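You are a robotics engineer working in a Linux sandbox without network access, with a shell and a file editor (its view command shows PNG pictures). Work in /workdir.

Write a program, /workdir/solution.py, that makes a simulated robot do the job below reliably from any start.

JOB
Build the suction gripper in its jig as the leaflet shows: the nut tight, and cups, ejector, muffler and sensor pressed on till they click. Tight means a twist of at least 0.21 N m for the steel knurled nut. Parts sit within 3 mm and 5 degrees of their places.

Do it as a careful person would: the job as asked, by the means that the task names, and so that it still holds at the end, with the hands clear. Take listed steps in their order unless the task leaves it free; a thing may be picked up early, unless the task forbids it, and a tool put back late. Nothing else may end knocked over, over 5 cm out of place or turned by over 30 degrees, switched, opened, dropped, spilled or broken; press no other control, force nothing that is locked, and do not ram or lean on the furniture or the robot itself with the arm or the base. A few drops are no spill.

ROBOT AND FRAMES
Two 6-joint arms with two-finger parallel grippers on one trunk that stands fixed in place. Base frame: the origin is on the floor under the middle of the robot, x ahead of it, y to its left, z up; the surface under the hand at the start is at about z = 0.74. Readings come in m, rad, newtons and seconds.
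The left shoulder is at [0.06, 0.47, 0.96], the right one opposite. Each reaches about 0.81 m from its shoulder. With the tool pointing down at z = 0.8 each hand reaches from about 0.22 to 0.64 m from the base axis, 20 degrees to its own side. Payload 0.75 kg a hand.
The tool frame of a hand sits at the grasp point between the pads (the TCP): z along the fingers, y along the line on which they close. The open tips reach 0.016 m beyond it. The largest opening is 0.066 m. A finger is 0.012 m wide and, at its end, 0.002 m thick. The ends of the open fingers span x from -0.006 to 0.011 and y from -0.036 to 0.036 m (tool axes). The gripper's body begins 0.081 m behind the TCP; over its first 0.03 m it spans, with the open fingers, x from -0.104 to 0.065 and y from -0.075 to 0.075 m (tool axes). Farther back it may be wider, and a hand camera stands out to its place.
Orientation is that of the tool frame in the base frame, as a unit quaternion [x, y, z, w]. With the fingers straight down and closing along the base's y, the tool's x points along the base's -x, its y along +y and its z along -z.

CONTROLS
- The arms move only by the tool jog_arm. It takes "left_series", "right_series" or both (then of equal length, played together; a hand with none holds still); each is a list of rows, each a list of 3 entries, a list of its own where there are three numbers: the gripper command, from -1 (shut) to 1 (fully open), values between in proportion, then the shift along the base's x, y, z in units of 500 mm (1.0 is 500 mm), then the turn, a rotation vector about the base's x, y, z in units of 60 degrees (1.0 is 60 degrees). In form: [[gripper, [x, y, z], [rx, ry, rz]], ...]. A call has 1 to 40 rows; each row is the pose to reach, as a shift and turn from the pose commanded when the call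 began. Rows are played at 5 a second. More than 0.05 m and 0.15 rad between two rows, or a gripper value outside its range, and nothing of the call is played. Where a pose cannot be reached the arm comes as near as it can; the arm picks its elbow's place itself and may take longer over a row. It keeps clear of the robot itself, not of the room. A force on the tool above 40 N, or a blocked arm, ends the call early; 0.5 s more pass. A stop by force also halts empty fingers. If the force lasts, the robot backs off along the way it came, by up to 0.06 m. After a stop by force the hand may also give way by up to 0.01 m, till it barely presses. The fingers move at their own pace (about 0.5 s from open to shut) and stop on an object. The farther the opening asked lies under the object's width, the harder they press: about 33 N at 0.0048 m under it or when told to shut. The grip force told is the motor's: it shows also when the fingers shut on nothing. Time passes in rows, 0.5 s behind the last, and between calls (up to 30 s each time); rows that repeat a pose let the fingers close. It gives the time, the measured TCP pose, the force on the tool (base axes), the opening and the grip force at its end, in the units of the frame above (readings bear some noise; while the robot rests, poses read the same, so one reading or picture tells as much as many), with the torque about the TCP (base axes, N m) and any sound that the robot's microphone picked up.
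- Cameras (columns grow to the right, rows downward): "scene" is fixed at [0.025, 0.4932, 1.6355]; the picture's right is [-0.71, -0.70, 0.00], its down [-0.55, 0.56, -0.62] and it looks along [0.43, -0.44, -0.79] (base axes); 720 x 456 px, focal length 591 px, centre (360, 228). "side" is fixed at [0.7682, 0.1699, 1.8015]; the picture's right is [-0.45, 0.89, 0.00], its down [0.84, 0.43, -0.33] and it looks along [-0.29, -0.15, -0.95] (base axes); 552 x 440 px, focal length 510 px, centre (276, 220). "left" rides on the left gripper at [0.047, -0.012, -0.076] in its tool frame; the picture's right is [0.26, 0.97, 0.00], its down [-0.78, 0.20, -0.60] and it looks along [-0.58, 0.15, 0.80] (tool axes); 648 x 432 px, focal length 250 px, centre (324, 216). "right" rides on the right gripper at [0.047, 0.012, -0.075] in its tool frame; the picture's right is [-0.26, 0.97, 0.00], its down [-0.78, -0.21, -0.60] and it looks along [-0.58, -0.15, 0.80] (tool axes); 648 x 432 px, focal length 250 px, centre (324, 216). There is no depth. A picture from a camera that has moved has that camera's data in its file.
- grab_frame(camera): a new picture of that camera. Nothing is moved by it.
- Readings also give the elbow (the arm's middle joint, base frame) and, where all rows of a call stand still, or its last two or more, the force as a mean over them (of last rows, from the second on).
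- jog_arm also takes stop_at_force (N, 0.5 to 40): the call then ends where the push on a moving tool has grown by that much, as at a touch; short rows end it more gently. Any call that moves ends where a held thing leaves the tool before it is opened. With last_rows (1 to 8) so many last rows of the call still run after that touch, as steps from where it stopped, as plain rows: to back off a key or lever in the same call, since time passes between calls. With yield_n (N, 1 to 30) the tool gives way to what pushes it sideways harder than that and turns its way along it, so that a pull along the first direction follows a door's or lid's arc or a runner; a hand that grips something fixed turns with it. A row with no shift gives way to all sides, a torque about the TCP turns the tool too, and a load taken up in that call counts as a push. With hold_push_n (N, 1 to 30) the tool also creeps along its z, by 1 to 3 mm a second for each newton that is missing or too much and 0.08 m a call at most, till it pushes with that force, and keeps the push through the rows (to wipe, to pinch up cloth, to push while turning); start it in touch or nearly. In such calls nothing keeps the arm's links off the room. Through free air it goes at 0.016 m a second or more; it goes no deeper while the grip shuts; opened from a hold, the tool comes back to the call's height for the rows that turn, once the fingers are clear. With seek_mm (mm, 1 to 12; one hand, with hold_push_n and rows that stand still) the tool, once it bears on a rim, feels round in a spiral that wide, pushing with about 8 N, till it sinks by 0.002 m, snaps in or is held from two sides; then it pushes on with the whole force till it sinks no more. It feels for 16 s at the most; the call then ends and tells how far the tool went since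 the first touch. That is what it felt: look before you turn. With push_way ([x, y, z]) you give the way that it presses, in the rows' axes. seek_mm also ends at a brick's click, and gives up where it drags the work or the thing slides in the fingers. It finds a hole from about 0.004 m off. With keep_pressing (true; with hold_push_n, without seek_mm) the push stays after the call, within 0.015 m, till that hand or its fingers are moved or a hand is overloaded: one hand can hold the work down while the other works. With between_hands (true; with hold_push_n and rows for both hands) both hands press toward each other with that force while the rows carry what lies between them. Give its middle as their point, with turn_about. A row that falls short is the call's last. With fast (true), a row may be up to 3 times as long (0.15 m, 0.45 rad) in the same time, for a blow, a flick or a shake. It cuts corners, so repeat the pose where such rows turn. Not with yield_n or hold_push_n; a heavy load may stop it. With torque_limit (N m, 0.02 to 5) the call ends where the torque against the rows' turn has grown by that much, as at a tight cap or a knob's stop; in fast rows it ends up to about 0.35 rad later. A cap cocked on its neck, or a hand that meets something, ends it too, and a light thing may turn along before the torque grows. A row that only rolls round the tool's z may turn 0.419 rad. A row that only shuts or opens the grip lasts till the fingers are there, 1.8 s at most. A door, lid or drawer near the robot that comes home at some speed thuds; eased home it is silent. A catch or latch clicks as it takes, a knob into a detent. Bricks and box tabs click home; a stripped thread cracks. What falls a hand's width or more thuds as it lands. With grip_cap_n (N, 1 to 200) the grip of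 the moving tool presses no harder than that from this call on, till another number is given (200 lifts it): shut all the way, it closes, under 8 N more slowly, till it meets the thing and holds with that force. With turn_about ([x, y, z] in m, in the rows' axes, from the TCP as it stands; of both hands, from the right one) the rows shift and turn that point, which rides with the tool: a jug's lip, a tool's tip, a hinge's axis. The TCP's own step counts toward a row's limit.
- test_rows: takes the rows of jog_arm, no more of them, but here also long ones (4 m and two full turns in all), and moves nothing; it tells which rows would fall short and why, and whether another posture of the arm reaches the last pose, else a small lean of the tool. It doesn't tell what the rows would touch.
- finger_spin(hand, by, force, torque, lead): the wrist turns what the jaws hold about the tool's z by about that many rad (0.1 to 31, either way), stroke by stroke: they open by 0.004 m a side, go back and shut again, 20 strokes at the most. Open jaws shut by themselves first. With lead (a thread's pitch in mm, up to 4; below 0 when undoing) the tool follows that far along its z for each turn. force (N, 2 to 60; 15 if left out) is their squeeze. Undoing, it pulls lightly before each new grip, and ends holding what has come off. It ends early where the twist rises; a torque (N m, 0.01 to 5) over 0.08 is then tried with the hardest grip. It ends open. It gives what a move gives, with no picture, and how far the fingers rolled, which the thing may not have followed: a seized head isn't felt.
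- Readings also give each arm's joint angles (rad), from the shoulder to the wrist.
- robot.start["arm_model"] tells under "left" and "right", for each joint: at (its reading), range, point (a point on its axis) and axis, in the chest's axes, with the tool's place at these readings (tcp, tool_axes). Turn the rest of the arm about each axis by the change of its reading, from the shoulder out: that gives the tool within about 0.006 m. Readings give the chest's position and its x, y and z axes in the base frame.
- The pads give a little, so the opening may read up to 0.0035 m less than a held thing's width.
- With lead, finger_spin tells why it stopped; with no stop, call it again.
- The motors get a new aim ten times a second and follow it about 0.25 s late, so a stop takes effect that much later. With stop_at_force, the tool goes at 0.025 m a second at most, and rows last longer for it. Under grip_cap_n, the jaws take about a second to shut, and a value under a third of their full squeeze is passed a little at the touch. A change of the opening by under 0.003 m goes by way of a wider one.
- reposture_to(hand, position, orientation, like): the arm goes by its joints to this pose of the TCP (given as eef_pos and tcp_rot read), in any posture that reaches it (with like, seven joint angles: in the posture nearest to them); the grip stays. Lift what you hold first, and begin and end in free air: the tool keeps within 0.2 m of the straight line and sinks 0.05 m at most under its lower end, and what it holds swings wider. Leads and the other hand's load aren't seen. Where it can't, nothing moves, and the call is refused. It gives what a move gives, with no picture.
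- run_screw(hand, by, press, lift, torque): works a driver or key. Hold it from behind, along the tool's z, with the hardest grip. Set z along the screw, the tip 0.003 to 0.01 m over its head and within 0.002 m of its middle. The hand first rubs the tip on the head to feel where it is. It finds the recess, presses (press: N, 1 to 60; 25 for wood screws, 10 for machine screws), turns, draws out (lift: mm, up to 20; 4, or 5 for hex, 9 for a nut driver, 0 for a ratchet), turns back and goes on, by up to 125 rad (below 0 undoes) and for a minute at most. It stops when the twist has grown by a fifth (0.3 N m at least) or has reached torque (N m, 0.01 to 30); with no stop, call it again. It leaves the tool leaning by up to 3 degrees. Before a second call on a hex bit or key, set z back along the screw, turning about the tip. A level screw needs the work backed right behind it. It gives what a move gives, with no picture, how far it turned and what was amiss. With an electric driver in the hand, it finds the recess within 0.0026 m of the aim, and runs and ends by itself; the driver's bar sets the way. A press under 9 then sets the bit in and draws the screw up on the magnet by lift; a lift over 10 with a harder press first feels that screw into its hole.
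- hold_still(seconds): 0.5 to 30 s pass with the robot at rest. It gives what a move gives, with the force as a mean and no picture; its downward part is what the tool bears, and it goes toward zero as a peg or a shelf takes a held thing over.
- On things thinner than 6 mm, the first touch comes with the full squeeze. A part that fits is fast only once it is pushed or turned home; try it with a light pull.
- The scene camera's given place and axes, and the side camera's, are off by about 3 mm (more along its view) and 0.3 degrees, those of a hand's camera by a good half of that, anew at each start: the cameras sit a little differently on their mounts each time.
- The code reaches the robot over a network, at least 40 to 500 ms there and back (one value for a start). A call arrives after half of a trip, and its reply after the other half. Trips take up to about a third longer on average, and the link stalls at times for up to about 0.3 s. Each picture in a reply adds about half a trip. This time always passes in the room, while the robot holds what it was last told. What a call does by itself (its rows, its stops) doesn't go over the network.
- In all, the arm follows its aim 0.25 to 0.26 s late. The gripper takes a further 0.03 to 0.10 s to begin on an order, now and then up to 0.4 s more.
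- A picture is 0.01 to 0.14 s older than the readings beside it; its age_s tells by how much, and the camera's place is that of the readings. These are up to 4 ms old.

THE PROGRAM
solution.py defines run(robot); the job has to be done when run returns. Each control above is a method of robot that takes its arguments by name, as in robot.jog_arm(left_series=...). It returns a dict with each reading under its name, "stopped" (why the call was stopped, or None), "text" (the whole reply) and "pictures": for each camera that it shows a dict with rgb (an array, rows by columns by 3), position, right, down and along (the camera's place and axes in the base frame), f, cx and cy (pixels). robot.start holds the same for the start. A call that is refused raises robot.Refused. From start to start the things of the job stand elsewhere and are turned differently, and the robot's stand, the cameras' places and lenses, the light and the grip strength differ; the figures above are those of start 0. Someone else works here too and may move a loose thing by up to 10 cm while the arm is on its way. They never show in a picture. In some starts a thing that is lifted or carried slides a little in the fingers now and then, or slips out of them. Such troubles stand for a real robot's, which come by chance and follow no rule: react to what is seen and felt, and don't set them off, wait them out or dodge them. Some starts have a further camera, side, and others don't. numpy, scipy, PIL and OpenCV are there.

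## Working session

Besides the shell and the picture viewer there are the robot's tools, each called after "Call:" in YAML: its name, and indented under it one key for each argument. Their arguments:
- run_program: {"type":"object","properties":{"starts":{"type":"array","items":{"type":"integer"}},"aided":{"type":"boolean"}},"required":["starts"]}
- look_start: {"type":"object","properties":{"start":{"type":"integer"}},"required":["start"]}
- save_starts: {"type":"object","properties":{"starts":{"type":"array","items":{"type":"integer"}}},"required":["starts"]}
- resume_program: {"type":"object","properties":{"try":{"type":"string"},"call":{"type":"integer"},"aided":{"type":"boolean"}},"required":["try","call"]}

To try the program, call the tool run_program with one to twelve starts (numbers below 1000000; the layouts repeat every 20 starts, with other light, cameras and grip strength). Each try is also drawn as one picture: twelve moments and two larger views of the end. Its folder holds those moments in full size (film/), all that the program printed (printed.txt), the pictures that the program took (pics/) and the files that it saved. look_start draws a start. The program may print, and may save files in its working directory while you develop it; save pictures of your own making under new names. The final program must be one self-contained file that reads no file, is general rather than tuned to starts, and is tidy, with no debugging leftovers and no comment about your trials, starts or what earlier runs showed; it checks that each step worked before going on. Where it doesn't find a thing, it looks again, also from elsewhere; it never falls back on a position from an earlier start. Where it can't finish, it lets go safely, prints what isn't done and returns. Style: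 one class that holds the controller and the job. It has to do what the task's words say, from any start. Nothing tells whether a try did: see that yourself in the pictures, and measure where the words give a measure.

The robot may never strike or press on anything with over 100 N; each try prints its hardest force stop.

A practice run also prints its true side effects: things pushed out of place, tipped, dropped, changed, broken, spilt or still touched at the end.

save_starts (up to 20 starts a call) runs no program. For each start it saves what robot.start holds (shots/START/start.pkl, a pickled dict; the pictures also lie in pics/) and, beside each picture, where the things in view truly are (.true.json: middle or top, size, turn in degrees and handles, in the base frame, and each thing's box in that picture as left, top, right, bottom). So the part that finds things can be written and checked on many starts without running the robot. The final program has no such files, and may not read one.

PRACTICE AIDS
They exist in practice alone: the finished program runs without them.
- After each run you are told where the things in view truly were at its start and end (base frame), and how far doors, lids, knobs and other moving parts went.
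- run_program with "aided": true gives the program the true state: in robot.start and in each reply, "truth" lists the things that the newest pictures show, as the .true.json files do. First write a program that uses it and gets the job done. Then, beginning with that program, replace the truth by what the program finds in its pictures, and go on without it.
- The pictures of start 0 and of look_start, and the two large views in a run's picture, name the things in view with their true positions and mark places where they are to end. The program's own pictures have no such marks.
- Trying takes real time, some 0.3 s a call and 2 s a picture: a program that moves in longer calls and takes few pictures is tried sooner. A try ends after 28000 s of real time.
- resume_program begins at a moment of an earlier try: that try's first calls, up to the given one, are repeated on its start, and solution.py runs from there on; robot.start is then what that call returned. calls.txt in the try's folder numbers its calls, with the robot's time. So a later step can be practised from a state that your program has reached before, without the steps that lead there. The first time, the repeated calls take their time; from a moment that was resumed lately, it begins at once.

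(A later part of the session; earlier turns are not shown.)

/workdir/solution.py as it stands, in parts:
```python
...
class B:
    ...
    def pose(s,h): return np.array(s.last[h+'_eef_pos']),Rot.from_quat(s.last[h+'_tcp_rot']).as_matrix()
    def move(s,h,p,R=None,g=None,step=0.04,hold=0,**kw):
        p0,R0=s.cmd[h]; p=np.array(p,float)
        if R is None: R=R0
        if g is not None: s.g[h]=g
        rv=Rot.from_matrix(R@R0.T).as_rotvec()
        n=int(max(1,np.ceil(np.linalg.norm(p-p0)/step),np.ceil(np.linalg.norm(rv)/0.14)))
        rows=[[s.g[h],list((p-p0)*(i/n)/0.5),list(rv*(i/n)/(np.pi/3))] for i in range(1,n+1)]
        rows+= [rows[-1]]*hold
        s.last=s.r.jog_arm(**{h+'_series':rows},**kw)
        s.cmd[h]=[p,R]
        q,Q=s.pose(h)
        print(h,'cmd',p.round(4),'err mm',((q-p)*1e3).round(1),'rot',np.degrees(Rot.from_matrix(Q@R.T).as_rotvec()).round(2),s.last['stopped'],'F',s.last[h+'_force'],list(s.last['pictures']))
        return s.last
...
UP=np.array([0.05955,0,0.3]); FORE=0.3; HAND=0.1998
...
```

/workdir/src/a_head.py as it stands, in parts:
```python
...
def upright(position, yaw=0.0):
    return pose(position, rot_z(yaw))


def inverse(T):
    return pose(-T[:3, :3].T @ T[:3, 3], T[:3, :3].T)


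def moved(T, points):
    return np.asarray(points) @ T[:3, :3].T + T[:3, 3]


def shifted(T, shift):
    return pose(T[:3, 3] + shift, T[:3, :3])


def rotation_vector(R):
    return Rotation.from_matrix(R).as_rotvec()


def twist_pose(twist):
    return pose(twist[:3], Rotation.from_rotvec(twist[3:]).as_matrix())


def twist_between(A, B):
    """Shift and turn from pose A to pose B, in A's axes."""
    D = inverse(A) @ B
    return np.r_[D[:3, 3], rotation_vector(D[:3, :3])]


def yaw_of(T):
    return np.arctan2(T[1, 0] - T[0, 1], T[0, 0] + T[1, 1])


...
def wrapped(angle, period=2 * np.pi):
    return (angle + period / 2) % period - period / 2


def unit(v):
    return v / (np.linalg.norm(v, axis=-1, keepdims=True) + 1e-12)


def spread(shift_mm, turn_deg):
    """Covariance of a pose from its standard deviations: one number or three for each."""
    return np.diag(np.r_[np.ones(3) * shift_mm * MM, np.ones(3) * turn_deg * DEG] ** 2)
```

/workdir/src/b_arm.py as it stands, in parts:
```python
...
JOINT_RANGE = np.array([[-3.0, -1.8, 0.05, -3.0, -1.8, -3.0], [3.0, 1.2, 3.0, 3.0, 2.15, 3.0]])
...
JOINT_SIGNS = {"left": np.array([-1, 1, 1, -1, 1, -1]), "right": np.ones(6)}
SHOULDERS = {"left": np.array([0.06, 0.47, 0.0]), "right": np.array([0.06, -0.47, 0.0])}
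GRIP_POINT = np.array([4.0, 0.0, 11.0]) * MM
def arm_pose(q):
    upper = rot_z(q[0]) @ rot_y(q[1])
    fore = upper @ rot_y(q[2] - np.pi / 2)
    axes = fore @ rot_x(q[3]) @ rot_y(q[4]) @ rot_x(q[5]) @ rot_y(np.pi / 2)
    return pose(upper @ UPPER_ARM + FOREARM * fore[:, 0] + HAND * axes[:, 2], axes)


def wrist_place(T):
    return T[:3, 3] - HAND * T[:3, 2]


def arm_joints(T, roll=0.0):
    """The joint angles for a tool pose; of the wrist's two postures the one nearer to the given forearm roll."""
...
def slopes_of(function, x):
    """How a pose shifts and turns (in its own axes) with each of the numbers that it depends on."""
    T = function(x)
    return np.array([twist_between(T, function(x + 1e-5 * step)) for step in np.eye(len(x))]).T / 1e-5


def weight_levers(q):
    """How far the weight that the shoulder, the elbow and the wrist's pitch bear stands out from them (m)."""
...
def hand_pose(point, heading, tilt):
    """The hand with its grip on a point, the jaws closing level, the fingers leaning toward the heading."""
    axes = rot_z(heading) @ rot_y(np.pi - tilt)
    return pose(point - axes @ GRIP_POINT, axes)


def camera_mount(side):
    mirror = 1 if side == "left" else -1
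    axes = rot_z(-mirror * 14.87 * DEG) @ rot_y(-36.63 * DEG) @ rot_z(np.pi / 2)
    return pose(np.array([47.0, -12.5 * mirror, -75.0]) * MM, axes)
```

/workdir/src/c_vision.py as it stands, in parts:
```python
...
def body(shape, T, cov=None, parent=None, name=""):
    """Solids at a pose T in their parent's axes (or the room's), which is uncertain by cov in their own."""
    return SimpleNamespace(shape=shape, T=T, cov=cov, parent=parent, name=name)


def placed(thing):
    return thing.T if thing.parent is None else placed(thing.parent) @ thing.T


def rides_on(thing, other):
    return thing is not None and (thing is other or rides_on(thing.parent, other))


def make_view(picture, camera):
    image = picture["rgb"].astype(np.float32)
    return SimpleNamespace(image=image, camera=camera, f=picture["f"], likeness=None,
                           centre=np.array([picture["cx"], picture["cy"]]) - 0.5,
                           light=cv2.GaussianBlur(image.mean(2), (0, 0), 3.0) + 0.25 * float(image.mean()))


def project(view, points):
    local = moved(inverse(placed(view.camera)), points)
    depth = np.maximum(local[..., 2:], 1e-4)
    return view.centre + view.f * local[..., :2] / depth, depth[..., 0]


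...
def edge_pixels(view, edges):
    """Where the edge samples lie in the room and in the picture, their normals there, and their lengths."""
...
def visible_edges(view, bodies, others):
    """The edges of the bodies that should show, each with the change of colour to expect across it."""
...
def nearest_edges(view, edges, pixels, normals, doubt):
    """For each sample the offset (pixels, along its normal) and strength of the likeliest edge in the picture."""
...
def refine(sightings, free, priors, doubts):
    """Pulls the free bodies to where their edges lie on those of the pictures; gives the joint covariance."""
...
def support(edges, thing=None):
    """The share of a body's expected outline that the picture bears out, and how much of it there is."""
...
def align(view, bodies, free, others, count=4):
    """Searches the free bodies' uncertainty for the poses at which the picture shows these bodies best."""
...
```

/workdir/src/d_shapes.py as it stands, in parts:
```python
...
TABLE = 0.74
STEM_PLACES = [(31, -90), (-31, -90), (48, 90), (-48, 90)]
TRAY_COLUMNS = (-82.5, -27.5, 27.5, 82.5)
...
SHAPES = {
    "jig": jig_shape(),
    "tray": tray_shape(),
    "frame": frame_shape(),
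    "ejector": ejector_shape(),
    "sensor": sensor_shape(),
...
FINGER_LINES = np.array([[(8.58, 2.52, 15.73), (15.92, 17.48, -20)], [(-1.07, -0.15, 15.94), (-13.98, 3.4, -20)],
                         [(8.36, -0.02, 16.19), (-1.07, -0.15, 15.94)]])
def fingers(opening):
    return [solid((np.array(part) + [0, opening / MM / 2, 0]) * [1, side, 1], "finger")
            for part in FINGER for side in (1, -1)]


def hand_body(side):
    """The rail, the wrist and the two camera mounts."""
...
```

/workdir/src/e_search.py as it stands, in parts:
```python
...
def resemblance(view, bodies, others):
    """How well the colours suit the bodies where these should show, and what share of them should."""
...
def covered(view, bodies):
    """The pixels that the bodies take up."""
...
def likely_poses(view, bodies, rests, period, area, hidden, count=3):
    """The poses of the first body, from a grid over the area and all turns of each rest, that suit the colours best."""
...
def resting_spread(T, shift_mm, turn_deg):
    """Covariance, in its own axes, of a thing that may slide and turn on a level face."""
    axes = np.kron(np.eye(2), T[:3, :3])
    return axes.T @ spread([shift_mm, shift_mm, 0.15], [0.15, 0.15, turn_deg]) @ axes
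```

```bash
cd /workdir && cat >> src/d_shapes.py <<'E'


def finger_edges(view, hand, opening):
    """Samples of the fingertips' straight edges, with their normals pointing off the finger."""
    sides = np.repeat([1, -1], 54)[:, None] * [0, 1, 0] + [1, 0, 1]
    shares = [(np.arange(count) + 0.7) / (count + 0.4) for count in (24, 24, 6)]
    points = np.vstack([a + (b - a) * share[:, None] for (a, b), share in zip(FINGER_LINES, shares)] * 2)
    steps = np.vstack([np.tile(b - a, (len(share), 1)) for (a, b), share in zip(FINGER_LINES, shares)] * 2)
    edges = SimpleNamespace(bodies=[hand], points=(points * MM + [0, opening / 2, 0]) * sides,
                            steps=steps * sides * MM / 24, owner=np.zeros(108, int), weight=np.ones(108),
                            filter=np.tile(unit(np.array([0.3, 1, 1])), (108, 1)), signed=np.ones(108, bool),
                            outer=np.ones(108, bool))
    _, pixels, normals, _ = edge_pixels(view, edges)
    cores = project(view, moved(placed(hand), np.array([3 * MM, opening / 2 + 5 * MM, -8 * MM]) * sides))[0]
    edges.steps *= np.sign(np.sum((pixels - cores) * normals, axis=1))[:, None]
    return edges


def skin(shape):
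    """Points all over the edges and tops of some solids."""
    points = []
    for part in shape:
        low, high = part.corners.min(0), part.corners.max(0)
        spans = [np.linspace(a, b, int((b - a) / (10 * MM)) + 2) for a, b in zip(low[:2], high[:2])]
        top = np.stack(np.meshgrid(*spans, [high[2]]), -1).reshape(-1, 3)
        points += [part.corners, top[depth_in(part, top) > -1e-5]]
    return np.vstack(points)


def depth_in(part, points):
    return -(points @ part.planes[:, :3].T + part.planes[:, 3]).max(1)


def gap_to(shape, T, cloud):
    """How far some solids at a pose stay from the table and from a cloud of points, up to 4 cm."""
    local, gap = moved(inverse(T), cloud), 0.04
    for part in shape:
        near = local[np.sum((local - part.middle) ** 2, axis=1) < (part.radius + gap) ** 2]
        gap = min(gap, moved(T, part.corners)[:, 2].min() - TABLE, -depth_in(part, near).max(initial=-1))
    return gap
E
cat >> src/b_arm.py <<'E'


# What the readings leave out: the joints' zeros and their bending under weight, the stand's place against the jig,
# and two twists of the hand, one that stays and one that comes and goes with the posture.
ERROR_SPREAD = np.r_[0.014, 0.014, 0.02, 0.035, 0.03, 0.04, 0.02, 0.04, 0.1, 0.015, 0.015, 0.002, 2.5 * DEG,
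                     [1 * MM] * 3, [0.2 * DEG] * 3, [1 * MM] * 3, [0.25 * DEG] * 3]
PASSING = slice(19, 25)
WORK_MIDDLE = np.array([0.53, 0.0, 0.0])


def stand_of(arm, errors):
    return upright(WORK_MIDDLE + errors[9:12], errors[12]) @ pose(arm.shoulder - WORK_MIDDLE)


def joint_errors(q, errors):
    return errors[:6] + weight_levers(q) * np.r_[0, errors[6:8], 0, errors[8], 0]


def true_pose(arm, q, errors=None):
    errors = arm.errors if errors is None else errors
    return stand_of(arm, errors) @ arm_pose(q + joint_errors(q, errors)) @ twist_pose(errors[13:19] + errors[PASSING])


def from_shoulder(arm, T):
    twist = twist_pose(arm.errors[13:19] + arm.errors[PASSING])
    return inverse(stand_of(arm, arm.errors)) @ T @ inverse(twist)


def joints_for(arm, T, roll=0.0):
    """The readings at which the hand truly has this pose."""
    q = arm_joints(from_shoulder(arm, T), roll)
    return q - joint_errors(q - joint_errors(q, arm.errors), arm.errors)


def stretch_of(arm, q):
    return np.linalg.norm(wrist_place(arm_pose(q)))


def sag_of(q):
    """How far the resting joints lie beyond their aim when friction holds none of their load."""
    return weight_levers(q) * np.array([0, 0.028, 0.04, 0, 0.03, 0])


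def drag_of(q):
    """How far the aim must lead a joint to keep it moving against its friction."""
    return np.array([0.003, 0.008, 0.005, 0.004, 0.005, 0.003]) + weight_levers(q) * np.array([0, 0.032, 0, 0, 0, 0])


def backed_off(T, distance):
    """The hand drawn back midway between straight up and along its fingers, which keeps the grip point in view."""
    return shifted(T, distance * unit(UP - T[:3, 2]))
E
cat > src/f_builder.py <<'E'


# ---------------------------------------------------------------- the job

def handling(width, grip, entry, period=0.0, press=0.0):
    """How a part is held (mm), how far above its seat it meets its guide, its symmetry, and its clicking force."""
    return SimpleNamespace(width=width * MM, grip=np.array(grip) * MM, entry=entry * MM, period=period, press=press)


FULL_TURN = 2 * np.pi
HANDLING = {
    "flange": handling(40, (0, 0, 26), 7.8, np.pi / 2),
    "stem": handling(16, (0, 0, 18), 10.2),
    "frame": handling(28, (-33, -90, 6), 41, FULL_TURN),
    "nut": handling(31.4, (0, 0, 10), 14),
    "ejector": handling(24, (0, 0, 16), 7, FULL_TURN, 22),
    "sensor": handling(25, (0, 0, 15), 7, FULL_TURN, 22),
    "muffler": handling(15.6, (0, 0, 19), 10, press=22),
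    "sleeve": handling(17.8, (0, 0, 13), 33),
    "cup": handling(30, (0, 0, 23), 13, press=22),
}
LOOKS_ALIKE = {"flange": 0, "nut": 0, "stem": 0, "sleeve": 0, "cup": 0, "muffler": 0, "holder": np.pi / 2}
SKINS = {name: skin(shape) for name, shape in SHAPES.items()}
BENCH = ((0.27, 0.76), (-0.56, 0.58))
LOOKOUTS = [(0.53, 0.02), (0.55, 0.33), (0.43, -0.2), (0.61, -0.22), (0.53, -0.38), (0.42, 0.2), (0.64, 0.2),
            (0.42, 0.45), (0.65, 0.45), (0.4, -0.4), (0.66, -0.42), (0.38, 0.0)]
FULL_OPENING = 0.066
BREAKAWAY = np.array([6, 0, 12, 10, 12, 14]) * 1e-3
SCATTER = np.array([1.2, 1.5, 2, 2, 2, 3]) * 1e-3


class GripperBuilder:
    """Steers the two arms by their cameras and builds the gripper."""

    def __init__(self, robot):
        self.robot = robot
        self.things = []
        self.views = {}
        self.jig = None
        self.left, self.right = self.arms = [self.new_arm(side) for side in ("left", "right")]
        self.take_readings(robot.start)
        for arm in self.arms:
            arm.aim = arm.q - sag_of(arm.q)

    def new_arm(self, side):
        hand = body([], np.eye(4), name="hand")
        return SimpleNamespace(side=side, shoulder=SHOULDERS[side] + self.robot.start["chest position"], hand=hand,
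                               camera=body([], camera_mount(side), parent=hand), bulk=hand_body(side), load=None,
                               errors=np.zeros(len(ERROR_SPREAD)), doubt=np.diag(ERROR_SPREAD ** 2), q=None, aim=None,
                               last_look=None, opening=None, jaws=FULL_OPENING, parked=False)

    def other(self, arm):
        return self.right if arm is self.left else self.left

    # ------------------------------------------------------------ moving

    def take_readings(self, reply):
        self.reply = reply
        for arm in self.arms:
            arm.q = np.delete(reply[f"{arm.side}_joint angles"], 2) * JOINT_SIGNS[arm.side]
            arm.hand.T = true_pose(arm, arm.q)
            opening = reply[f"{arm.side}_opening"]
            if arm.opening is None or abs(opening - arm.opening) > 0.25 * MM:
                arm.opening, arm.hand.shape = opening, fingers(opening)

    def jog(self, arm, aims):
        """Plays joint aims as rows. Tells whether all of them were played."""
        arm.parked = False
        steps = [arm.aim]
        for aim in aims:
            step = twist_between(arm_pose(steps[-1]), arm_pose(aim))
            count = int(max(np.linalg.norm(step[:3]) / 0.04, np.linalg.norm(step[3:]) / 0.12)) + 1
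            steps += list(np.linspace(steps[-1], aim, count + 1)[1:])
        for first in range(1, len(steps), 40):
            start, rows = arm_pose(arm.aim), []
            for T in map(arm_pose, steps[first:first + 40]):
                rows.append([float(2 * arm.jaws / FULL_OPENING - 1), ((T[:3, 3] - start[:3, 3]) / 0.5).tolist(),
                             (rotation_vector(T[:3, :3] @ start[:3, :3].T) / (60 * DEG)).tolist()])
            self.take_readings(self.robot.jog_arm(**{f"{arm.side}_series": rows}))
            arm.aim = steps[first:first + 40][-1]
            if self.reply["stopped"] or "out of reach" in self.reply["text"] or "short by" in self.reply["text"]:
                arm.aim = arm.q - sag_of(arm.q)
                return False
        return True

    def set_jaws(self, arm, opening):
        arm.jaws = float(np.clip(opening, 0, FULL_OPENING))
        self.jog(arm, [arm.aim] * 3)

    def relax(self, arm):
        """Takes the strain off the joints, so that they stay where they are."""
        self.jog(arm, [arm.q - sag_of(arm.q)])

    def glide(self, arm, goal, pitch=0.02, relax=True):
        """Goes straight to a pose, with each joint's aim leading it by its friction."""
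        start, path = arm.hand.T, [arm.q]
        turn = rotation_vector(start[:3, :3].T @ goal[:3, :3])
        count = int(max(np.linalg.norm(goal[:3, 3] - start[:3, 3]) / pitch, np.linalg.norm(turn) / 0.1)) + 1
        for share in np.arange(1, count + 1) / count:
            T = shifted(start @ twist_pose(np.r_[0, 0, 0, share * turn]), share * (goal[:3, 3] - start[:3, 3]))
            path.append(joints_for(arm, T, path[-1][3]))
        return self.follow(arm, path, relax)

    def follow(self, arm, path, relax=True):
        aims, way, turned_at = [], np.zeros(6), path[0]
        for q in path[1:]:
            way = np.where(np.abs(q - turned_at) > 0.002, np.sign(q - turned_at), way)
            turned_at = np.where(way * (q - turned_at) > 0, q, turned_at)
            aims.append(q - sag_of(q) + way * drag_of(q))
        return self.jog(arm, aims + aims[-1:] * 2 + ([path[-1] - sag_of(path[-1])] if relax else []))

    def nudge(self, arm, goal, point):
        """One small correction that brings a point of the hand to its place, by the few joints that do it best.

        A joint that has stuck won't follow a small step, so it is first drawn back, upward, and run in again.
        """
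        frame = pose(point)
        here = arm.hand.T @ frame
        scale = np.r_[1 / (np.array([0.5, 0.5, 1.3]) * MM), np.ones(3) / (0.9 * DEG)][:, None]
        axes = scale * np.kron(np.eye(2), here[:3, :3])
        J = axes @ slopes_of(lambda q: true_pose(arm, q) @ frame, arm.q)
        miss = axes @ twist_between(here, goal @ frame)
        choices = []
        for code in range(1, 64):
            used = np.array([code >> k & 1 for k in range(6)], bool)
            step = np.zeros(6)
            step[used] = np.linalg.solve(J[:, used].T @ J[:, used] + np.eye(used.sum()) / 0.05 ** 2, J[:, used].T @ miss)
            choices.append((np.sum((miss - J @ step) ** 2) + np.sum((J * SCATTER)[:, used] ** 2), code, used, step))
        _, _, used, step = min(choices, key=lambda choice: choice[:2])
        small = used & (np.abs(step) < BREAKAWAY)
        way = np.where(small & (np.abs(J[2]) > 30), -np.sign(J[2]), np.sign(step))
        rest = arm.q + step - sag_of(arm.q)
        back = np.where(small, rest - way * (BREAKAWAY + drag_of(arm.q)), arm.q - sag_of(arm.q))
        return self.jog(arm, [back] * 2 * int(small.any()) + [rest + way * drag_of(arm.q)] * 3 + [rest])

    def miss(self, arm, goal, point):
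        """How far a point of the hand lies beside and above its place."""
        offset = moved(arm.hand.T, point) - moved(goal, point)
        return np.hypot(offset[0], offset[1]), offset[2]

    def settle(self, arm, goal, point, beside, above=1.5 * MM):
        for _ in range(6):
            across, over = self.miss(arm, goal, point)
            if across < beside and abs(over) < above:
                return True
            self.nudge(arm, goal, point)
        return False

    def swing(self, arm, q):
        """Goes through free air by the joints; this also gives the arm a known aim again."""
        arm.parked = False
        arm.aim = q - sag_of(q) + np.clip((q - arm.q) / 0.01, -1, 1) * drag_of(q)
        T = shifted(arm_pose(arm.aim), arm.shoulder)
        self.take_readings(self.robot.reposture_to(
            hand=arm.side, position=T[:3, 3].tolist(), orientation=Rotation.from_matrix(T[:3, :3]).as_quat().tolist(),
            like=np.insert(arm.aim * JOINT_SIGNS[arm.side], 2, 0).tolist()))

    def travel(self, arm, goal):
        """Goes to a pose, as high as it takes to pass over everything."""
        cloud = self.obstacles(arm.load)
        start = arm.hand.T
        for level in min(start[2, 3], goal[2, 3]) + np.arange(0, 0.25, 0.015):
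            ends = [self.within_reach(arm, shifted(T, max(0, level - T[2, 3]) * UP)) for T in (start, goal)]
            path = np.linspace(joints_for(arm, ends[0], arm.q[3]), joints_for(arm, ends[1]), 14)
            if all(min(self.gaps(arm, true_pose(arm, q), cloud)) > 0.02 for q in path):
                break
        if level > start[2, 3] + 2 * MM:
            self.glide(arm, ends[0], relax=False)
        self.swing(arm, path[-1])
        if level > goal[2, 3] + 2 * MM:
            self.glide(arm, goal)

    def within_reach(self, arm, T):
        wrist = wrist_place(from_shoulder(arm, T))
        excess = np.hypot(wrist[0], wrist[1]) - np.sqrt(0.594 ** 2 - wrist[2] ** 2)
        return shifted(T, -max(0, excess) * unit(wrist * [1, 1, 0]))

    def heading_to(self, arm, point):
        return np.arctan2(point[1] - arm.shoulder[1], point[0] - arm.shoulder[0])

    def park(self, arm):
        if not arm.parked:
            self.travel(arm, hand_pose(np.array([0.36, 0.92 * arm.shoulder[1], TABLE + 0.2]), 0, 0))
            arm.parked = True

    # ------------------------------------------------------------ planning

    def obstacles(self, *left_out):
        clouds = [moved(placed(b), SKINS[b.name]) for b in self.things if not any(rides_on(b, o) for o in left_out)]
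        return np.vstack(clouds + [np.zeros((0, 3))])

    def gaps(self, arm, T, cloud, jaws=None):
        """The room round the fingers with their load, and round the rest of the hand."""
        cloud = cloud[np.sum((cloud - moved(T, [0, 0, -0.05])) ** 2, axis=1) < 0.26 ** 2]
        tips = gap_to(jaws or arm.hand.shape, T, cloud)
        if arm.load and not jaws:
            tips = min(tips, gap_to(arm.load.shape, T @ arm.load.T, cloud))
        corners = moved(from_shoulder(arm, T), np.vstack([part.corners for part in arm.bulk]))
        platform = np.maximum(corners[:, 0] - 0.16, corners[:, 2] + 0.125).min()
        return tips, min(gap_to(arm.bulk, T, cloud), platform - 0.01)

    def strain(self, arm, T, cloud, jaws):
        """A cost of working at a pose and of coming up to it: tight reach, a straight wrist, little room."""
        cost = 0.0
        for distance in (0, 0.02, 0.05):
            there = backed_off(T, distance)
            q = joints_for(arm, there)
            reach = np.linalg.norm(wrist_place(from_shoulder(arm, there)))
            if reach > (0.597 if distance else 0.592) or np.any(q < JOINT_RANGE[0]) or np.any(q > JOINT_RANGE[1]):
                return np.inf
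            tips, bulk = self.gaps(arm, there, cloud, jaws)
            if tips < 0.5 * MM or bulk < 2.5 * MM:
                return np.inf
            cost = max(cost, (max(0, reach - 0.555) / 0.02) ** 2 + (max(0, 0.3 - abs(q[4])) / 0.13) ** 2
                       + (max(0, 0.016 - bulk) / 0.005) ** 2 + (max(0, 0.004 - tips) / 0.002) ** 2 + q[3] ** 2)
        return cost

    def plan(self, arm, part, start, goal, period):
        """The easiest way for an arm to take a part from one pose to another: cost, grip, and the pose reached."""
        how = HANDLING[part.name]
        cloud, jaws = self.obstacles(part), fingers(how.width + 0.014)
        grips = [moved(T, how.grip) for T in (start, goal)]
        sweeps = [self.heading_to(arm, grip) + np.arange(-60, 61, 15) * DEG for grip in grips]
        if how.period == FULL_TURN:
            sweeps[0] = yaw_of(start) + np.array([0, np.pi])
        pairs = [(a, b) for a in sweeps[0] for b in (
            sweeps[1] if period == 0 else a + yaw_of(goal) - yaw_of(start) + np.arange(0, FULL_TURN - 0.1, period))]
        best = SimpleNamespace(cost=np.inf)
        for tilt in np.arange(10, 51, 4) * DEG:
            costs = {}
            for headings in pairs:
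                cost = (tilt / (25 * DEG)) ** 2
                for end, (grip, heading) in enumerate(zip(grips, headings)):
                    cost += wrapped(heading - self.heading_to(arm, grip)) ** 2
                    if cost < best.cost and (end, heading) not in costs:
                        costs[end, heading] = self.strain(arm, hand_pose(grip, heading, tilt), cloud, jaws)
                    cost += costs.get((end, heading), np.inf)
                if cost < best.cost:
                    best = SimpleNamespace(cost=cost, arm=arm, tilt=tilt, pick=headings[0], place=headings[1])
        return best

    # ------------------------------------------------------------ seeing

    def picture(self, arm):
        return make_view(self.robot.grab_frame(camera=arm.side)["pictures"][arm.side], arm.camera)

    def family(self, thing):
        return [thing] + [b for b in self.things if b is not thing and rides_on(b, thing)]

    def calibrate_camera(self, arm):
        """Finds how the camera sits on the hand from where it sees the fingertips."""
        sightings = []
        for opening in (0.036, FULL_OPENING):
            self.set_jaws(arm, opening)
            view = self.picture(arm)
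            sightings.append((view, finger_edges(view, arm.hand, arm.opening)))
        arm.camera.cov = spread(2, 0.17)
        refine(sightings, [arm.camera], [arm.camera.T], (5, 5, 4, 3, 2, 1.5, 1, 0.8, 0.7, 0.7))

    def look(self, arm, *things, view=None):
        """Corrects the poses of the hand and of these things by a picture. Tells whether it shows all of them."""
        view, hand = view or self.picture(arm), arm.hand
        J = self.doubt_hand(arm)
        expected, scene = hand.T, self.things + [hand]
        for thing in things:
            thing.T = thing.prior
        anchors = [b for b in self.things if rides_on(b, self.jig) and not any(rides_on(b, t) for t in things)]
        anchored = bool(anchors) and visible_edges(view, anchors, scene).weight.sum() > 25
        if anchored and align(view, anchors, [hand], scene) < 0.35:
            hand.T, anchored = expected, False
        steady = anchored
        for thing in things:
            loose = not steady and not rides_on(thing, hand)
            before = hand.T
            align(view, self.family(thing), [thing] + [hand] * loose, scene)
            thing.seen = self.evidence(view, thing, scene) > 0.3
            steady |= loose and thing.seen
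            if not thing.seen:
                thing.T, hand.T = thing.prior, before
        seen = [thing for thing in things if thing.seen]
        shown = anchors * anchored + [b for b in self.things if any(rides_on(b, thing) for thing in seen)]
        if shown:
            for _ in range(2):
                view.edges = visible_edges(view, shown, scene)
                cov = refine([(view, view.edges)], [hand] + seen, [expected] + [b.prior for b in seen], (1, 0.7, 0.7))
            gain = arm.doubt @ J.T @ np.linalg.inv(hand.cov)
            arm.errors = arm.errors + gain @ twist_between(expected, hand.T)
            arm.doubt = arm.doubt - gain @ (hand.cov - cov[:6, :6]) @ gain.T
            hand.T = true_pose(arm, arm.q)
        for thing in seen:
            if thing.parent is None:
                thing.prior = thing.T
        view.anchored = anchored
        self.view = view
        return len(seen) == len(things)

    def doubt_hand(self, arm):
        """Lets what was learned at the last look fade with the way gone since, and gives the hand its covariance."""
        fade = np.ones(len(ERROR_SPREAD))
        if arm.last_look is not None:
            fade[PASSING] = np.exp(-np.linalg.norm(arm.q - arm.last_look) - 0.02)
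        arm.errors, arm.last_look = arm.errors * fade, arm.q
        arm.doubt = arm.doubt * np.outer(fade, fade) + np.diag(ERROR_SPREAD ** 2 * (1 - fade ** 2))
        J = slopes_of(lambda errors: true_pose(arm, arm.q, errors), arm.errors)
        arm.hand.T, arm.hand.cov = true_pose(arm, arm.q), J @ arm.doubt @ J.T
        return J

    def evidence(self, view, thing, scene):
        """From 0 to 1, how well a picture bears out the edges and the colours of a thing where it is thought to be."""
        bodies = self.family(thing)
        edges = visible_edges(view, bodies, scene)
        if edges.weight.sum() < 3:
            return 0.0
        _, pixels, normals, _ = edge_pixels(view, edges)
        offset, strength = nearest_edges(view, edges, pixels, normals, np.full(len(pixels), 1.3))
        edges.match = strength ** 2 / (strength ** 2 + 0.035 ** 2) * np.exp(-0.5 * (offset / 0.9) ** 2)
        colours, thing.shown = resemblance(view, bodies, scene)
        thing.marks = (support(edges)[0], colours)
        return support(edges)[0] * colours

    def overlook(self, arm, spot, turn=0.0, tilt=12 * DEG, distance=0.31):
        """Goes to where the camera has a spot of the table in plain view."""
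        self.park(self.other(arm))
        spot = np.array([spot[0], spot[1], TABLE])
        axes = hand_pose(spot, self.heading_to(arm, spot) + turn, tilt)[:3, :3]
        eye = spot - distance * axes @ np.array([-0.29, 0, 0.957])
        arm.jaws = FULL_OPENING
        self.travel(arm, self.within_reach(arm, pose(eye - axes @ arm.camera.T[:3, 3], axes)))

    def view_of(self, spot):
        """A picture of a spot of the table; it is taken once and then kept."""
        if spot not in self.views:
            arm = self.left if spot[1] > -0.02 else self.right
            self.overlook(arm, spot)
            view = self.picture(arm)
            self.look(arm, view=view)
            view.hand = body(arm.hand.shape, arm.hand.T, arm.hand.cov)
            view.camera = body([], arm.camera.T, parent=view.hand)
            self.views[spot] = view
        return self.views[spot]

    def match(self, view, thing, levels, area):
        """The best pose for a thing in a picture, and its merit."""
        bodies, period = self.family(thing), LOOKS_ALIKE.get(thing.name, FULL_TURN)
        known = [b for b in self.things if not rides_on(b, thing)] + [view.hand]
        rests, hand_pose_before = [pose(level * UP) for level in levels], view.hand.T
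        free = [thing] + [view.hand] * (self.jig is None)
        results = [(0.0, thing.T)]
        for T in likely_poses(view, bodies, rests, period, area, covered(view, known)):
            thing.T, thing.cov = T, resting_spread(T, 5, 5 if period else 0.1)
            align(view, bodies, free, known)
            results.append((self.evidence(view, thing, known) * min(1, thing.shown + 0.3), thing.T))
            view.hand.T = hand_pose_before
        return max(results, key=lambda result: result[0])

    def find(self, thing, near, levels=(TABLE,)):
        """Searches the bench for a thing, from a point outward, till it is plainly seen."""
        best = (0.0, None)
        for spot in sorted(LOOKOUTS, key=lambda spot: np.hypot(spot[0] - near[0], spot[1] - near[1])):
            best = max(best, self.match(self.view_of(spot), thing, levels, BENCH), key=lambda result: result[0])
            if best[0] > 0.48:
                break
        if best[0] < 0.33:
            raise RuntimeError(f"the {thing.name} was not found")
        self.leave(thing, best[1], 5)

    def leave(self, thing, T, doubt_mm):
        """Notes that a thing rests loose at a pose."""
        thing.parent, thing.T, thing.prior = None, T, T
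        thing.cov = resting_spread(T, doubt_mm, doubt_mm if LOOKS_ALIKE.get(thing.name, 1) else 0.1)

    def attach(self, thing, parent, T, cov):
        thing.parent, thing.T, thing.prior, thing.cov = parent, T, T, cov

    def add(self, name, parent=None, at=(0, 0, 0)):
        thing = body(SHAPES[name], np.eye(4), name=name)
        self.attach(thing, parent, pose(np.array(at) * MM), spread([0.6, 0.6, 0.15], 0.2))
        self.things.append(thing)
        return thing

    def survey(self):
        for arm in self.arms:
            self.park(arm)
            self.calibrate_camera(arm)
        self.view_of(LOOKOUTS[0])
        jig = self.add("jig")
        self.find(jig, LOOKOUTS[0])
        self.jig, self.views = jig, {}
        jig.T = upright(np.r_[jig.T[:2, 3], TABLE], yaw_of(jig.T))
        for arm in self.arms:
            for turn, tilt, distance in ((0, 12, 0.3), (-35, 25, 0.22), (35, 25, 0.22)):
                self.overlook(arm, jig.T[:3, 3], turn * DEG, tilt * DEG, distance)
                self.look(arm)
        for name, near, level in (("frame", 3, 0.014), ("flange", 2, 0), ("holder", 4, 0), ("ejector", 2, 0),
                                  ("sensor", 4, 0), ("nut", 2, 0), ("tray", 1, 0)):
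            self.view_of(LOOKOUTS[near])
            thing = self.add(name)
            if name == "holder":
                self.add("muffler", thing, (0, 0, 14))
            if name == "tray":
                for kind, x in (("stem", 60), ("sleeve", 0), ("cup", -60)):
                    for y in TRAY_COLUMNS:
                        self.add(kind, thing, (x, y, 8))
            self.find(thing, LOOKOUTS[near], (TABLE + level,))
        self.views = {}

    def named(self, name):
        return [thing for thing in self.things if thing.name == name]

    # ------------------------------------------------------------ handling

    def look_at(self, arm, part):
        """Looks at a resting part, together with what it stands in."""
        chain = [part.parent, part] if part.parent not in (None, self.jig) else [part]
        return self.look(arm, *chain)

    def pick(self, part, plan):
        """Takes a part up. Tells whether the hand has it."""
        arm, how = plan.arm, HANDLING[part.name]
        self.park(self.other(arm))
        turn = plan.pick - yaw_of(placed(part))

        def grasp():
            heading = yaw_of(placed(part)) + turn if how.period == FULL_TURN else plan.pick
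            return hand_pose(moved(placed(part), how.grip), heading, plan.tilt)

        if arm.jaws < FULL_OPENING:
            self.set_jaws(arm, FULL_OPENING)
        self.travel(arm, backed_off(grasp(), 0.065))
        if not self.look_at(arm, part):
            return False
        self.set_jaws(arm, how.width + 0.014)
        self.glide(arm, backed_off(grasp(), 0.022))
        if not self.look_at(arm, part):
            return False
        self.settle(arm, backed_off(grasp(), 0.022), GRIP_POINT, 2 * MM, 3 * MM)
        self.glide(arm, shifted(grasp(), 1 * MM * UP), 0.008)
        self.settle(arm, grasp(), GRIP_POINT, 1.3 * MM, 1.2 * MM)
        self.look_at(arm, part)
        self.settle(arm, grasp(), GRIP_POINT, 1.5 * MM, 1.5 * MM)
        self.set_jaws(arm, 0)
        if abs(arm.opening - how.width + 0.001) > 0.004:
            self.set_jaws(arm, how.width + 0.014)
            self.glide(arm, backed_off(arm.hand.T, 0.05))
            return False
        part.cov = resting_spread(part.T, 1.2, 3 if how.period == FULL_TURN else 0.1)
        self.look_at(arm, part)
        T = placed(part)
        if how.period != FULL_TURN:
            T = upright(T[:3, 3], yaw_of(T) if how.period else plan.pick)
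        self.attach(part, arm.hand, inverse(arm.hand.T) @ T, spread(0.6, [1, 1.5, 0.7]))
        arm.load = part
        self.glide(arm, shifted(arm.hand.T, 0.025 * UP), 0.008)
        return True

    def let_go(self, arm, parent, T, cov):
        part, arm.load = arm.load, None
        self.set_jaws(arm, HANDLING[part.name].width + 0.012)
        self.attach(part, parent, T, cov)
        self.glide(arm, backed_off(arm.hand.T, 0.05), 0.012)

    def set_down(self, arm, goal):
        """Stands the load on the table."""
        part = arm.load
        self.travel(arm, backed_off(goal @ inverse(part.T), 0.03))
        self.look(arm, part)
        self.glide(arm, shifted(goal, 5 * MM * UP) @ inverse(part.T), 0.01)
        self.glide(arm, shifted(arm.hand.T, (goal[2, 3] - placed(part)[2, 3] - 3 * MM) * UP), 0.004, relax=False)
        self.relax(arm)
        T = placed(part)
        T = upright(np.r_[T[:2, 3], goal[2, 3]], yaw_of(T))
        self.let_go(arm, None, T, resting_spread(T, 2, 2))
        self.look(arm, part)
        self.leave(part, part.T, 4)

    def insert(self, arm, home, guide=()):
        """Threads the load into its guide. home() gives its seat. Tells whether it went in."""
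        part = arm.load
        how = HANDLING[part.name]

        def over(height):
            return shifted(home(), (how.entry + height) * UP) @ inverse(part.T)

        self.travel(arm, backed_off(over(0), 0.045))
        self.look(arm, *guide, part)
        self.glide(arm, over(8 * MM), 0.012)
        for _ in range(6):
            self.look(arm, *guide, part)
            for _ in range(4):
                self.settle(arm, over(3 * MM), part.T[:3, 3], 0.6 * MM)
                self.look(arm, *guide, part)
                across, above = self.miss(arm, over(3 * MM), part.T[:3, 3])
                if across < 0.9 * MM and abs(above) < 2 * MM:
                    break
            height = placed(part)[2, 3] - home()[2, 3]
            depth = min(how.entry, 12 * MM)
            self.glide(arm, shifted(arm.hand.T, (how.entry - depth - 3 * MM - height) * UP), 0.003, relax=False)
            if placed(part)[2, 3] - home()[2, 3] < how.entry - 0.6 * depth:
                return True
            self.glide(arm, over(5 * MM), 0.006)
        return False
E
cat > tools/build.py <<'E'
import sys,glob
src=''.join(open(f).read() for f in sorted(glob.glob('/workdir/src/[a-z]_*.py')))
if len(sys.argv)>1:
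    src+='\n\n'+open('/workdir/tools/devtail.py').read()+'\n'+open(sys.argv[1]).read()
    for a in sys.argv[2:]: src+='\n'+a+'\n'
compile(src,'solution.py','exec'); open('/workdir/solution.py','w').write(src); print(len(src.splitlines()),'lines')
E
cat > tools/devtail.py <<'E'
import pickle, time, traceback, os
np.set_printoptions(linewidth=200, suppress=True, precision=2)
U6 = np.array([MM] * 3 + [DEG] * 3)
RESUME = None
LOGF = open('log.txt', 'w')
def say(*a):
    print(*a, file=LOGF, flush=True)
def overlay(view, edges, zoom=1.5):
    im = cv2.resize(np.clip(view.image * min(2.0, 110 / view.image.mean()), 0, 255).astype(np.uint8)[..., ::-1], None, fx=zoom, fy=zoom, interpolation=cv2.INTER_CUBIC)
    if edges is not None and len(edges.points):
        px = edge_pixels(view, edges)[1]; m = getattr(edges, 'match', np.zeros(len(px)))
        for p, k in zip(px, m):
            cv2.circle(im, tuple(((p + 0.5) * zoom * 16 - 8).astype(int)), 8, (0, 255, 0) if k > 0.4 else (0, 0, 255), -1, cv2.LINE_AA, 4)
    return im[::-1, ::-1]
class Spy:
    def __init__(s, robot):
        s.r = robot; s.start = robot.start; s.Refused = robot.Refused; s.n = 0; s.truth = robot.start.get('truth'); s.pic = None
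    def __getattr__(s, name):
        def call(**kw):
            s.n += 1
            try: r = getattr(s.r, name)(**kw)
            except s.Refused as e:
                say(s.n, name, 'REFUSED', e); raise
            if r.get('truth'): s.truth = r['truth']
            if name == 'grab_frame': s.pic = list(r['pictures'].values())[0]
            else:
                odd = [l for l in r['text'].split('\n') if not l.startswith(('left_', 'right_', 'chest', 'clock', 'left joints', 'right joints', 'truth'))]
                if odd or r['stopped']: say('   #', s.n, name, r['stopped'], odd)
            return r
        return call
class Dev(GripperBuilder):
    def __init__(s, robot):
        s.moves = []; s.looks = []
        if RESUME:
            st = pickle.load(open(RESUME, 'rb')); s.__dict__.update(st['state']); s.robot = Spy(robot); s.robot.n = st['n']; s.moves = []; s.looks = []
        else: super().__init__(Spy(robot))
    def state(s): return {k: v for k, v in s.__dict__.items() if k not in ('robot', 'moves', 'looks', 'view', 'reply', 'views')} | dict(views={})
    def checkpoint(s, tag):
        s.take_readings(s.robot.hold_still(seconds=0.5))
        pickle.dump(dict(state=s.state(), n=s.robot.n), open(f'cp_{s.robot.n}.pkl', 'wb')); say('=== checkpoint', tag, s.robot.n, 'clock', s.reply['clock'], 'cpu', round(time.process_time()))
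    def rec(s, kind, arm, q0, extra):
        s.moves.append((s.robot.n, kind, arm.side, q0, arm.q.copy(), arm.aim.copy(), extra, s.reply.get(arm.side + '_force'), s.reply.get(arm.side + '_moment'), arm.load.name if arm.load else None, s.reply['clock']))
    def jog(s, arm, aims):
        q0, a0 = arm.q, arm.aim; ok = super().jog(arm, aims); s.rec('jog', arm, q0, np.array([a0] + list(aims))); return ok
    def swing(s, arm, q):
        q0 = arm.q; super().swing(arm, q); s.rec('swing', arm, q0, q); say(s.robot.n, 'swing', arm.side, 'tcp', arm.hand.T[:3, 3] * 1e3, 'q', q, 'err', (arm.q - q) * 1e3, 't', s.reply['clock'])
    def glide(s, arm, goal, *a, **k):
        d = goal[:3, 3] - arm.hand.T[:3, 3]; ok = super().glide(arm, goal, *a, **k)
        say(s.robot.n, 'glide', arm.side, 'by', d * 1e3, 'miss', (arm.hand.T[:3, 3] - goal[:3, 3]) * 1e3, 'qerr', ((arm.q - joints_for(arm, goal, arm.q[3])) * 1e3).round(0), 'F', s.reply[arm.side + '_force']); return ok
    def nudge(s, arm, goal, point):
        m = lambda: (moved(arm.hand.T, point) - moved(goal, point)) * 1e3
        a, q0 = m(), arm.q; ok = super().nudge(arm, goal, point)
        say(s.robot.n, 'nudge', a, '->', m(), 'want', ((arm.aim + sag_of(q0) - q0) * 1e3).round(0), 'got', ((arm.q - q0) * 1e3).round(0)); return ok
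    def set_jaws(s, arm, o):
        super().set_jaws(arm, o); say(s.robot.n, 'jaws', round(o * 1e3, 1), '->', round(arm.opening * 1e3, 1), 'force', s.reply[arm.side + '_grasp_force'])
    def calibrate_camera(s, arm):
        super().calibrate_camera(arm); say('mount', arm.side, (arm.camera.T[:3, 3] - camera_mount(arm.side)[:3, 3]) * 1e3)
    def true_of(s, thing):
        T = placed(thing); best = None
        for t in s.robot.truth or []:
            if t['name'].split()[-1] == thing.name:
                c = moved(T, [-.006 * (thing.name == 'ejector'), 0, t['size'][2] / 2 - .01 * (thing.name == 'muffler')]); d = np.array(t['centre']) - c
                if best is None or np.linalg.norm(d) < np.linalg.norm(best[0]): best = (d, t)
        return '' if best is None else f"true {np.array(best[1]['centre']) * 1e3} yaw {best[1]['yaw'] + 90} tilt {best[1]['tilt']} d {best[0] * 1e3}"
    def look(s, arm, *things, view=None):
        view = view or s.picture(arm); T0 = arm.hand.T; pri = [t.prior for t in things]
        pre = pickle.dumps(dict(state=s.state(), side=arm.side, things=[[k for k, b in enumerate(s.things) if b is t][0] for t in things], pic=s.robot.pic)) if KEEP else None
        if pre: open(f'pre_{s.robot.n}.pkl', 'wb').write(pre)
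        ok = super().look(arm, *things, view=view); e = getattr(view, 'edges', None)
        say(s.robot.n, 'look', arm.side, 'anch' if view.anchored else '', 'hand', twist_between(T0, arm.hand.T) / U6, 'sup %.2f' % support(e)[0] if e is not None and hasattr(e, 'match') else '')
        for t, p in zip(things, pri):
            say('      ', t.name, 'ok' if t.seen else 'NOT SEEN', np.array(getattr(t, 'marks', 0)), 'v%.1f' % getattr(t, 'shown', 0), 'moved', twist_between(p, t.T) / U6, 'at', placed(t)[:3, 3] * 1e3, s.true_of(t))
        s.looks.append((s.robot.n, arm.side, arm.q.copy(), arm.hand.T.copy(), view.anchored, arm.load.name if arm.load else None))
        cv2.imwrite(f'o_{s.robot.n:04d}.jpg', overlay(view, e), [1, 88]); return ok
    def match(s, view, thing, *a):
        r = super().match(view, thing, *a); say(s.robot.n, 'match', thing.name, round(r[0], 2), r[1][:3, 3] * 1e3, round(yaw_of(r[1]) / DEG)); return r
    def plan(s, arm, part, *a):
        t = time.process_time(); p = super().plan(arm, part, *a)
        say('plan', arm.side, part.name, round(p.cost, 1), *([np.array([p.tilt, p.pick, p.place]) / DEG] if np.isfinite(p.cost) else []), 'cpu', round(time.process_time() - t, 1)); return p
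KEEP = True
def run(robot):
    b = Dev(robot)
    try: job(b)
    except Exception: say(traceback.format_exc()); print(traceback.format_exc()[-1500:])
    pickle.dump(dict(moves=b.moves, looks=b.looks), open('rec.pkl', 'wb'))
    say('end', b.robot.n, 'cpu', round(time.process_time())); print('calls', b.robot.n)
E
cat > exp2.py <<'E'
def job(b):
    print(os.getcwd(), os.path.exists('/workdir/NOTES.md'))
    b.survey()
    for t in b.things: say(t.name, placed(t)[:3,3]*1e3, round(yaw_of(placed(t))/DEG), b.true_of(t))
    for a in b.arms: say(a.side, a.errors*1e3)
    b.checkpoint('survey')
    for k,at in enumerate(STEM_PLACES):
        home=b.jig.T@pose(np.array([*at,19])*MM)
        plans=[(b.plan(b.left,p,placed(p),home,0),p) for p in b.named('stem') if p.parent.name=='tray']
        plan,part=min(plans,key=lambda e:e[0].cost)
        if not b.pick(part,plan): return
        ok=b.insert(b.left,lambda:upright(home[:3,3],plan.place))
        say('inserted',ok)
        if not ok: return
        b.relax(b.left)
        b.let_go(b.left,b.jig,inverse(b.jig.T)@home,spread([.7,.7,3],.5))
        b.look(b.left,part)
        b.checkpoint('stem')
    b.park(b.left)
E
python3 tools/build.py exp2.py
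```

```text
1422 lines
```

```bash
cd /workdir
wc -l src/*.py solution.py; tail -22 solution.py
```

```text
    88 src/a_head.py
   115 src/b_arm.py
   340 src/c_vision.py
   140 src/d_shapes.py
   130 src/e_search.py
   501 src/f_builder.py
  1422 solution.py
  2736 total
    pickle.dump(dict(moves=b.moves, looks=b.looks), open('rec.pkl', 'wb'))
    say('end', b.robot.n, 'cpu', round(time.process_time())); print('calls', b.robot.n)

def job(b):
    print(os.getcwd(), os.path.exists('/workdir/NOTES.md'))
    b.survey()
    for t in b.things: say(t.name, placed(t)[:3,3]*1e3, round(yaw_of(placed(t))/DEG), b.true_of(t))
    for a in b.arms: say(a.side, a.errors*1e3)
    b.checkpoint('survey')
    for k,at in enumerate(STEM_PLACES):
        home=b.jig.T@pose(np.array([*at,19])*MM)
        plans=[(b.plan(b.left,p,placed(p),home,0),p) for p in b.named('stem') if p.parent.name=='tray']
        plan,part=min(plans,key=lambda e:e[0].cost)
        if not b.pick(part,plan): return
        ok=b.insert(b.left,lambda:upright(home[:3,3],plan.place))
        say('inserted',ok)
        if not ok: return
        b.relax(b.left)
        b.let_go(b.left,b.jig,inverse(b.jig.T)@home,spread([.7,.7,3],.5))
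        b.look(b.left,part)
        b.checkpoint('stem')
    b.park(b.left)
```

Call:
run_program:
  starts: [0]
  aided: true

```text
start 0: the program ran to its end; ended at 17 s after 15 calls; force stops 0; side effects: none; picture: runs/008_start0/film.png
truly, at the start (base frame, m): round tool flange middle [0.415, -0.173, 0.767], turned -69.0 degrees; orange gripper frame middle [0.606, -0.197, 0.761], turned -93.0 degrees; steel cup stem middle [0.594, 0.439, 0.779], turned -90.0 degrees; red spring sleeve middle [0.534, 0.439, 0.758], turned -90.0 degrees; steel cup stem middle [0.595, 0.384, 0.779], turned -90.0 degrees; red spring sleeve middle [0.535, 0.384, 0.758], turned -90.0 degrees; steel cup stem middle [0.595, 0.329, 0.779], turned -90.0 degrees; red spring sleeve middle [0.535, 0.329, 0.758], turned -90.0 degrees; steel cup stem middle [0.596, 0.274, 0.779], turned -90.0 degrees; red spring sleeve middle [0.536, 0.274, 0.758], turned -90.0 degrees; blue suction cup middle [0.474, 0.438, 0.764], turned -90.0 degrees; blue suction cup middle [0.475, 0.383, 0.764], turned -90.0 degrees; blue suction cup middle [0.475, 0.328, 0.764], turned -90.0 degrees; blue suction cup middle [0.476, 0.273, 0.764], turned -90.0 degrees; steel knurled nut middle [0.403, -0.247, 0.747], turned -90.0 degrees; black vacuum ejector middle [0.464, -0.295, 0.752], turned -112.0 degrees
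truly, at the end (base frame, m): round tool flange middle [0.415, -0.173, 0.767], turned -69.0 degrees; orange gripper frame middle [0.606, -0.197, 0.761], turned -93.0 degrees; steel cup stem middle [0.594, 0.439, 0.779], turned -90.0 degrees; red spring sleeve middle [0.534, 0.439, 0.758], turned -90.0 degrees; steel cup stem middle [0.595, 0.384, 0.779], turned -90.0 degrees; red spring sleeve middle [0.535, 0.384, 0.758], turned -90.0 degrees; steel cup stem middle [0.595, 0.329, 0.779], turned -90.0 degrees; red spring sleeve middle [0.535, 0.329, 0.758], turned -90.0 degrees; steel cup stem middle [0.596, 0.274, 0.779], turned -90.0 degrees; red spring sleeve middle [0.536, 0.274, 0.758], turned -90.0 degrees; blue suction cup middle [0.474, 0.438, 0.764], turned -90.0 degrees; blue suction cup middle [0.475, 0.383, 0.764], turned -90.0 degrees; blue suction cup middle [0.475, 0.328, 0.764], turned -90.0 degrees; blue suction cup middle [0.476, 0.273, 0.764], turned -90.0 degrees; steel knurled nut middle [0.403, -0.247, 0.747], turned -90.0 degrees; black vacuum ejector middle [0.464, -0.295, 0.752], turned -112.0 degrees
/workdir/runs/008_start0 True
Traceback (most recent call last):
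  File "solution.py", line 1399, in run
    try: job(b)
         ~~~^^^
  File "solution.py", line 1406, in job
    b.survey()
    ~~~~~~~~^^
  File "solution.py", line 1206, in survey
    self.look(arm)
    ~~~~~~~~~^^^^^
  File "solution.py", line 1385, in look
    ok = super().look(arm, *things, view=view); e = getattr(view, 'edges', None)
  File "solution.py", line 1094, in look
    shown = anchors * anchored + [b for b in self.things if any(rides_on(b, thing) for thing in seen)]
            ~~~~~~~~^~~~~~~~~~
TypeError: can't multiply sequence by non-int of type 'numpy.bool'

calls 15
```

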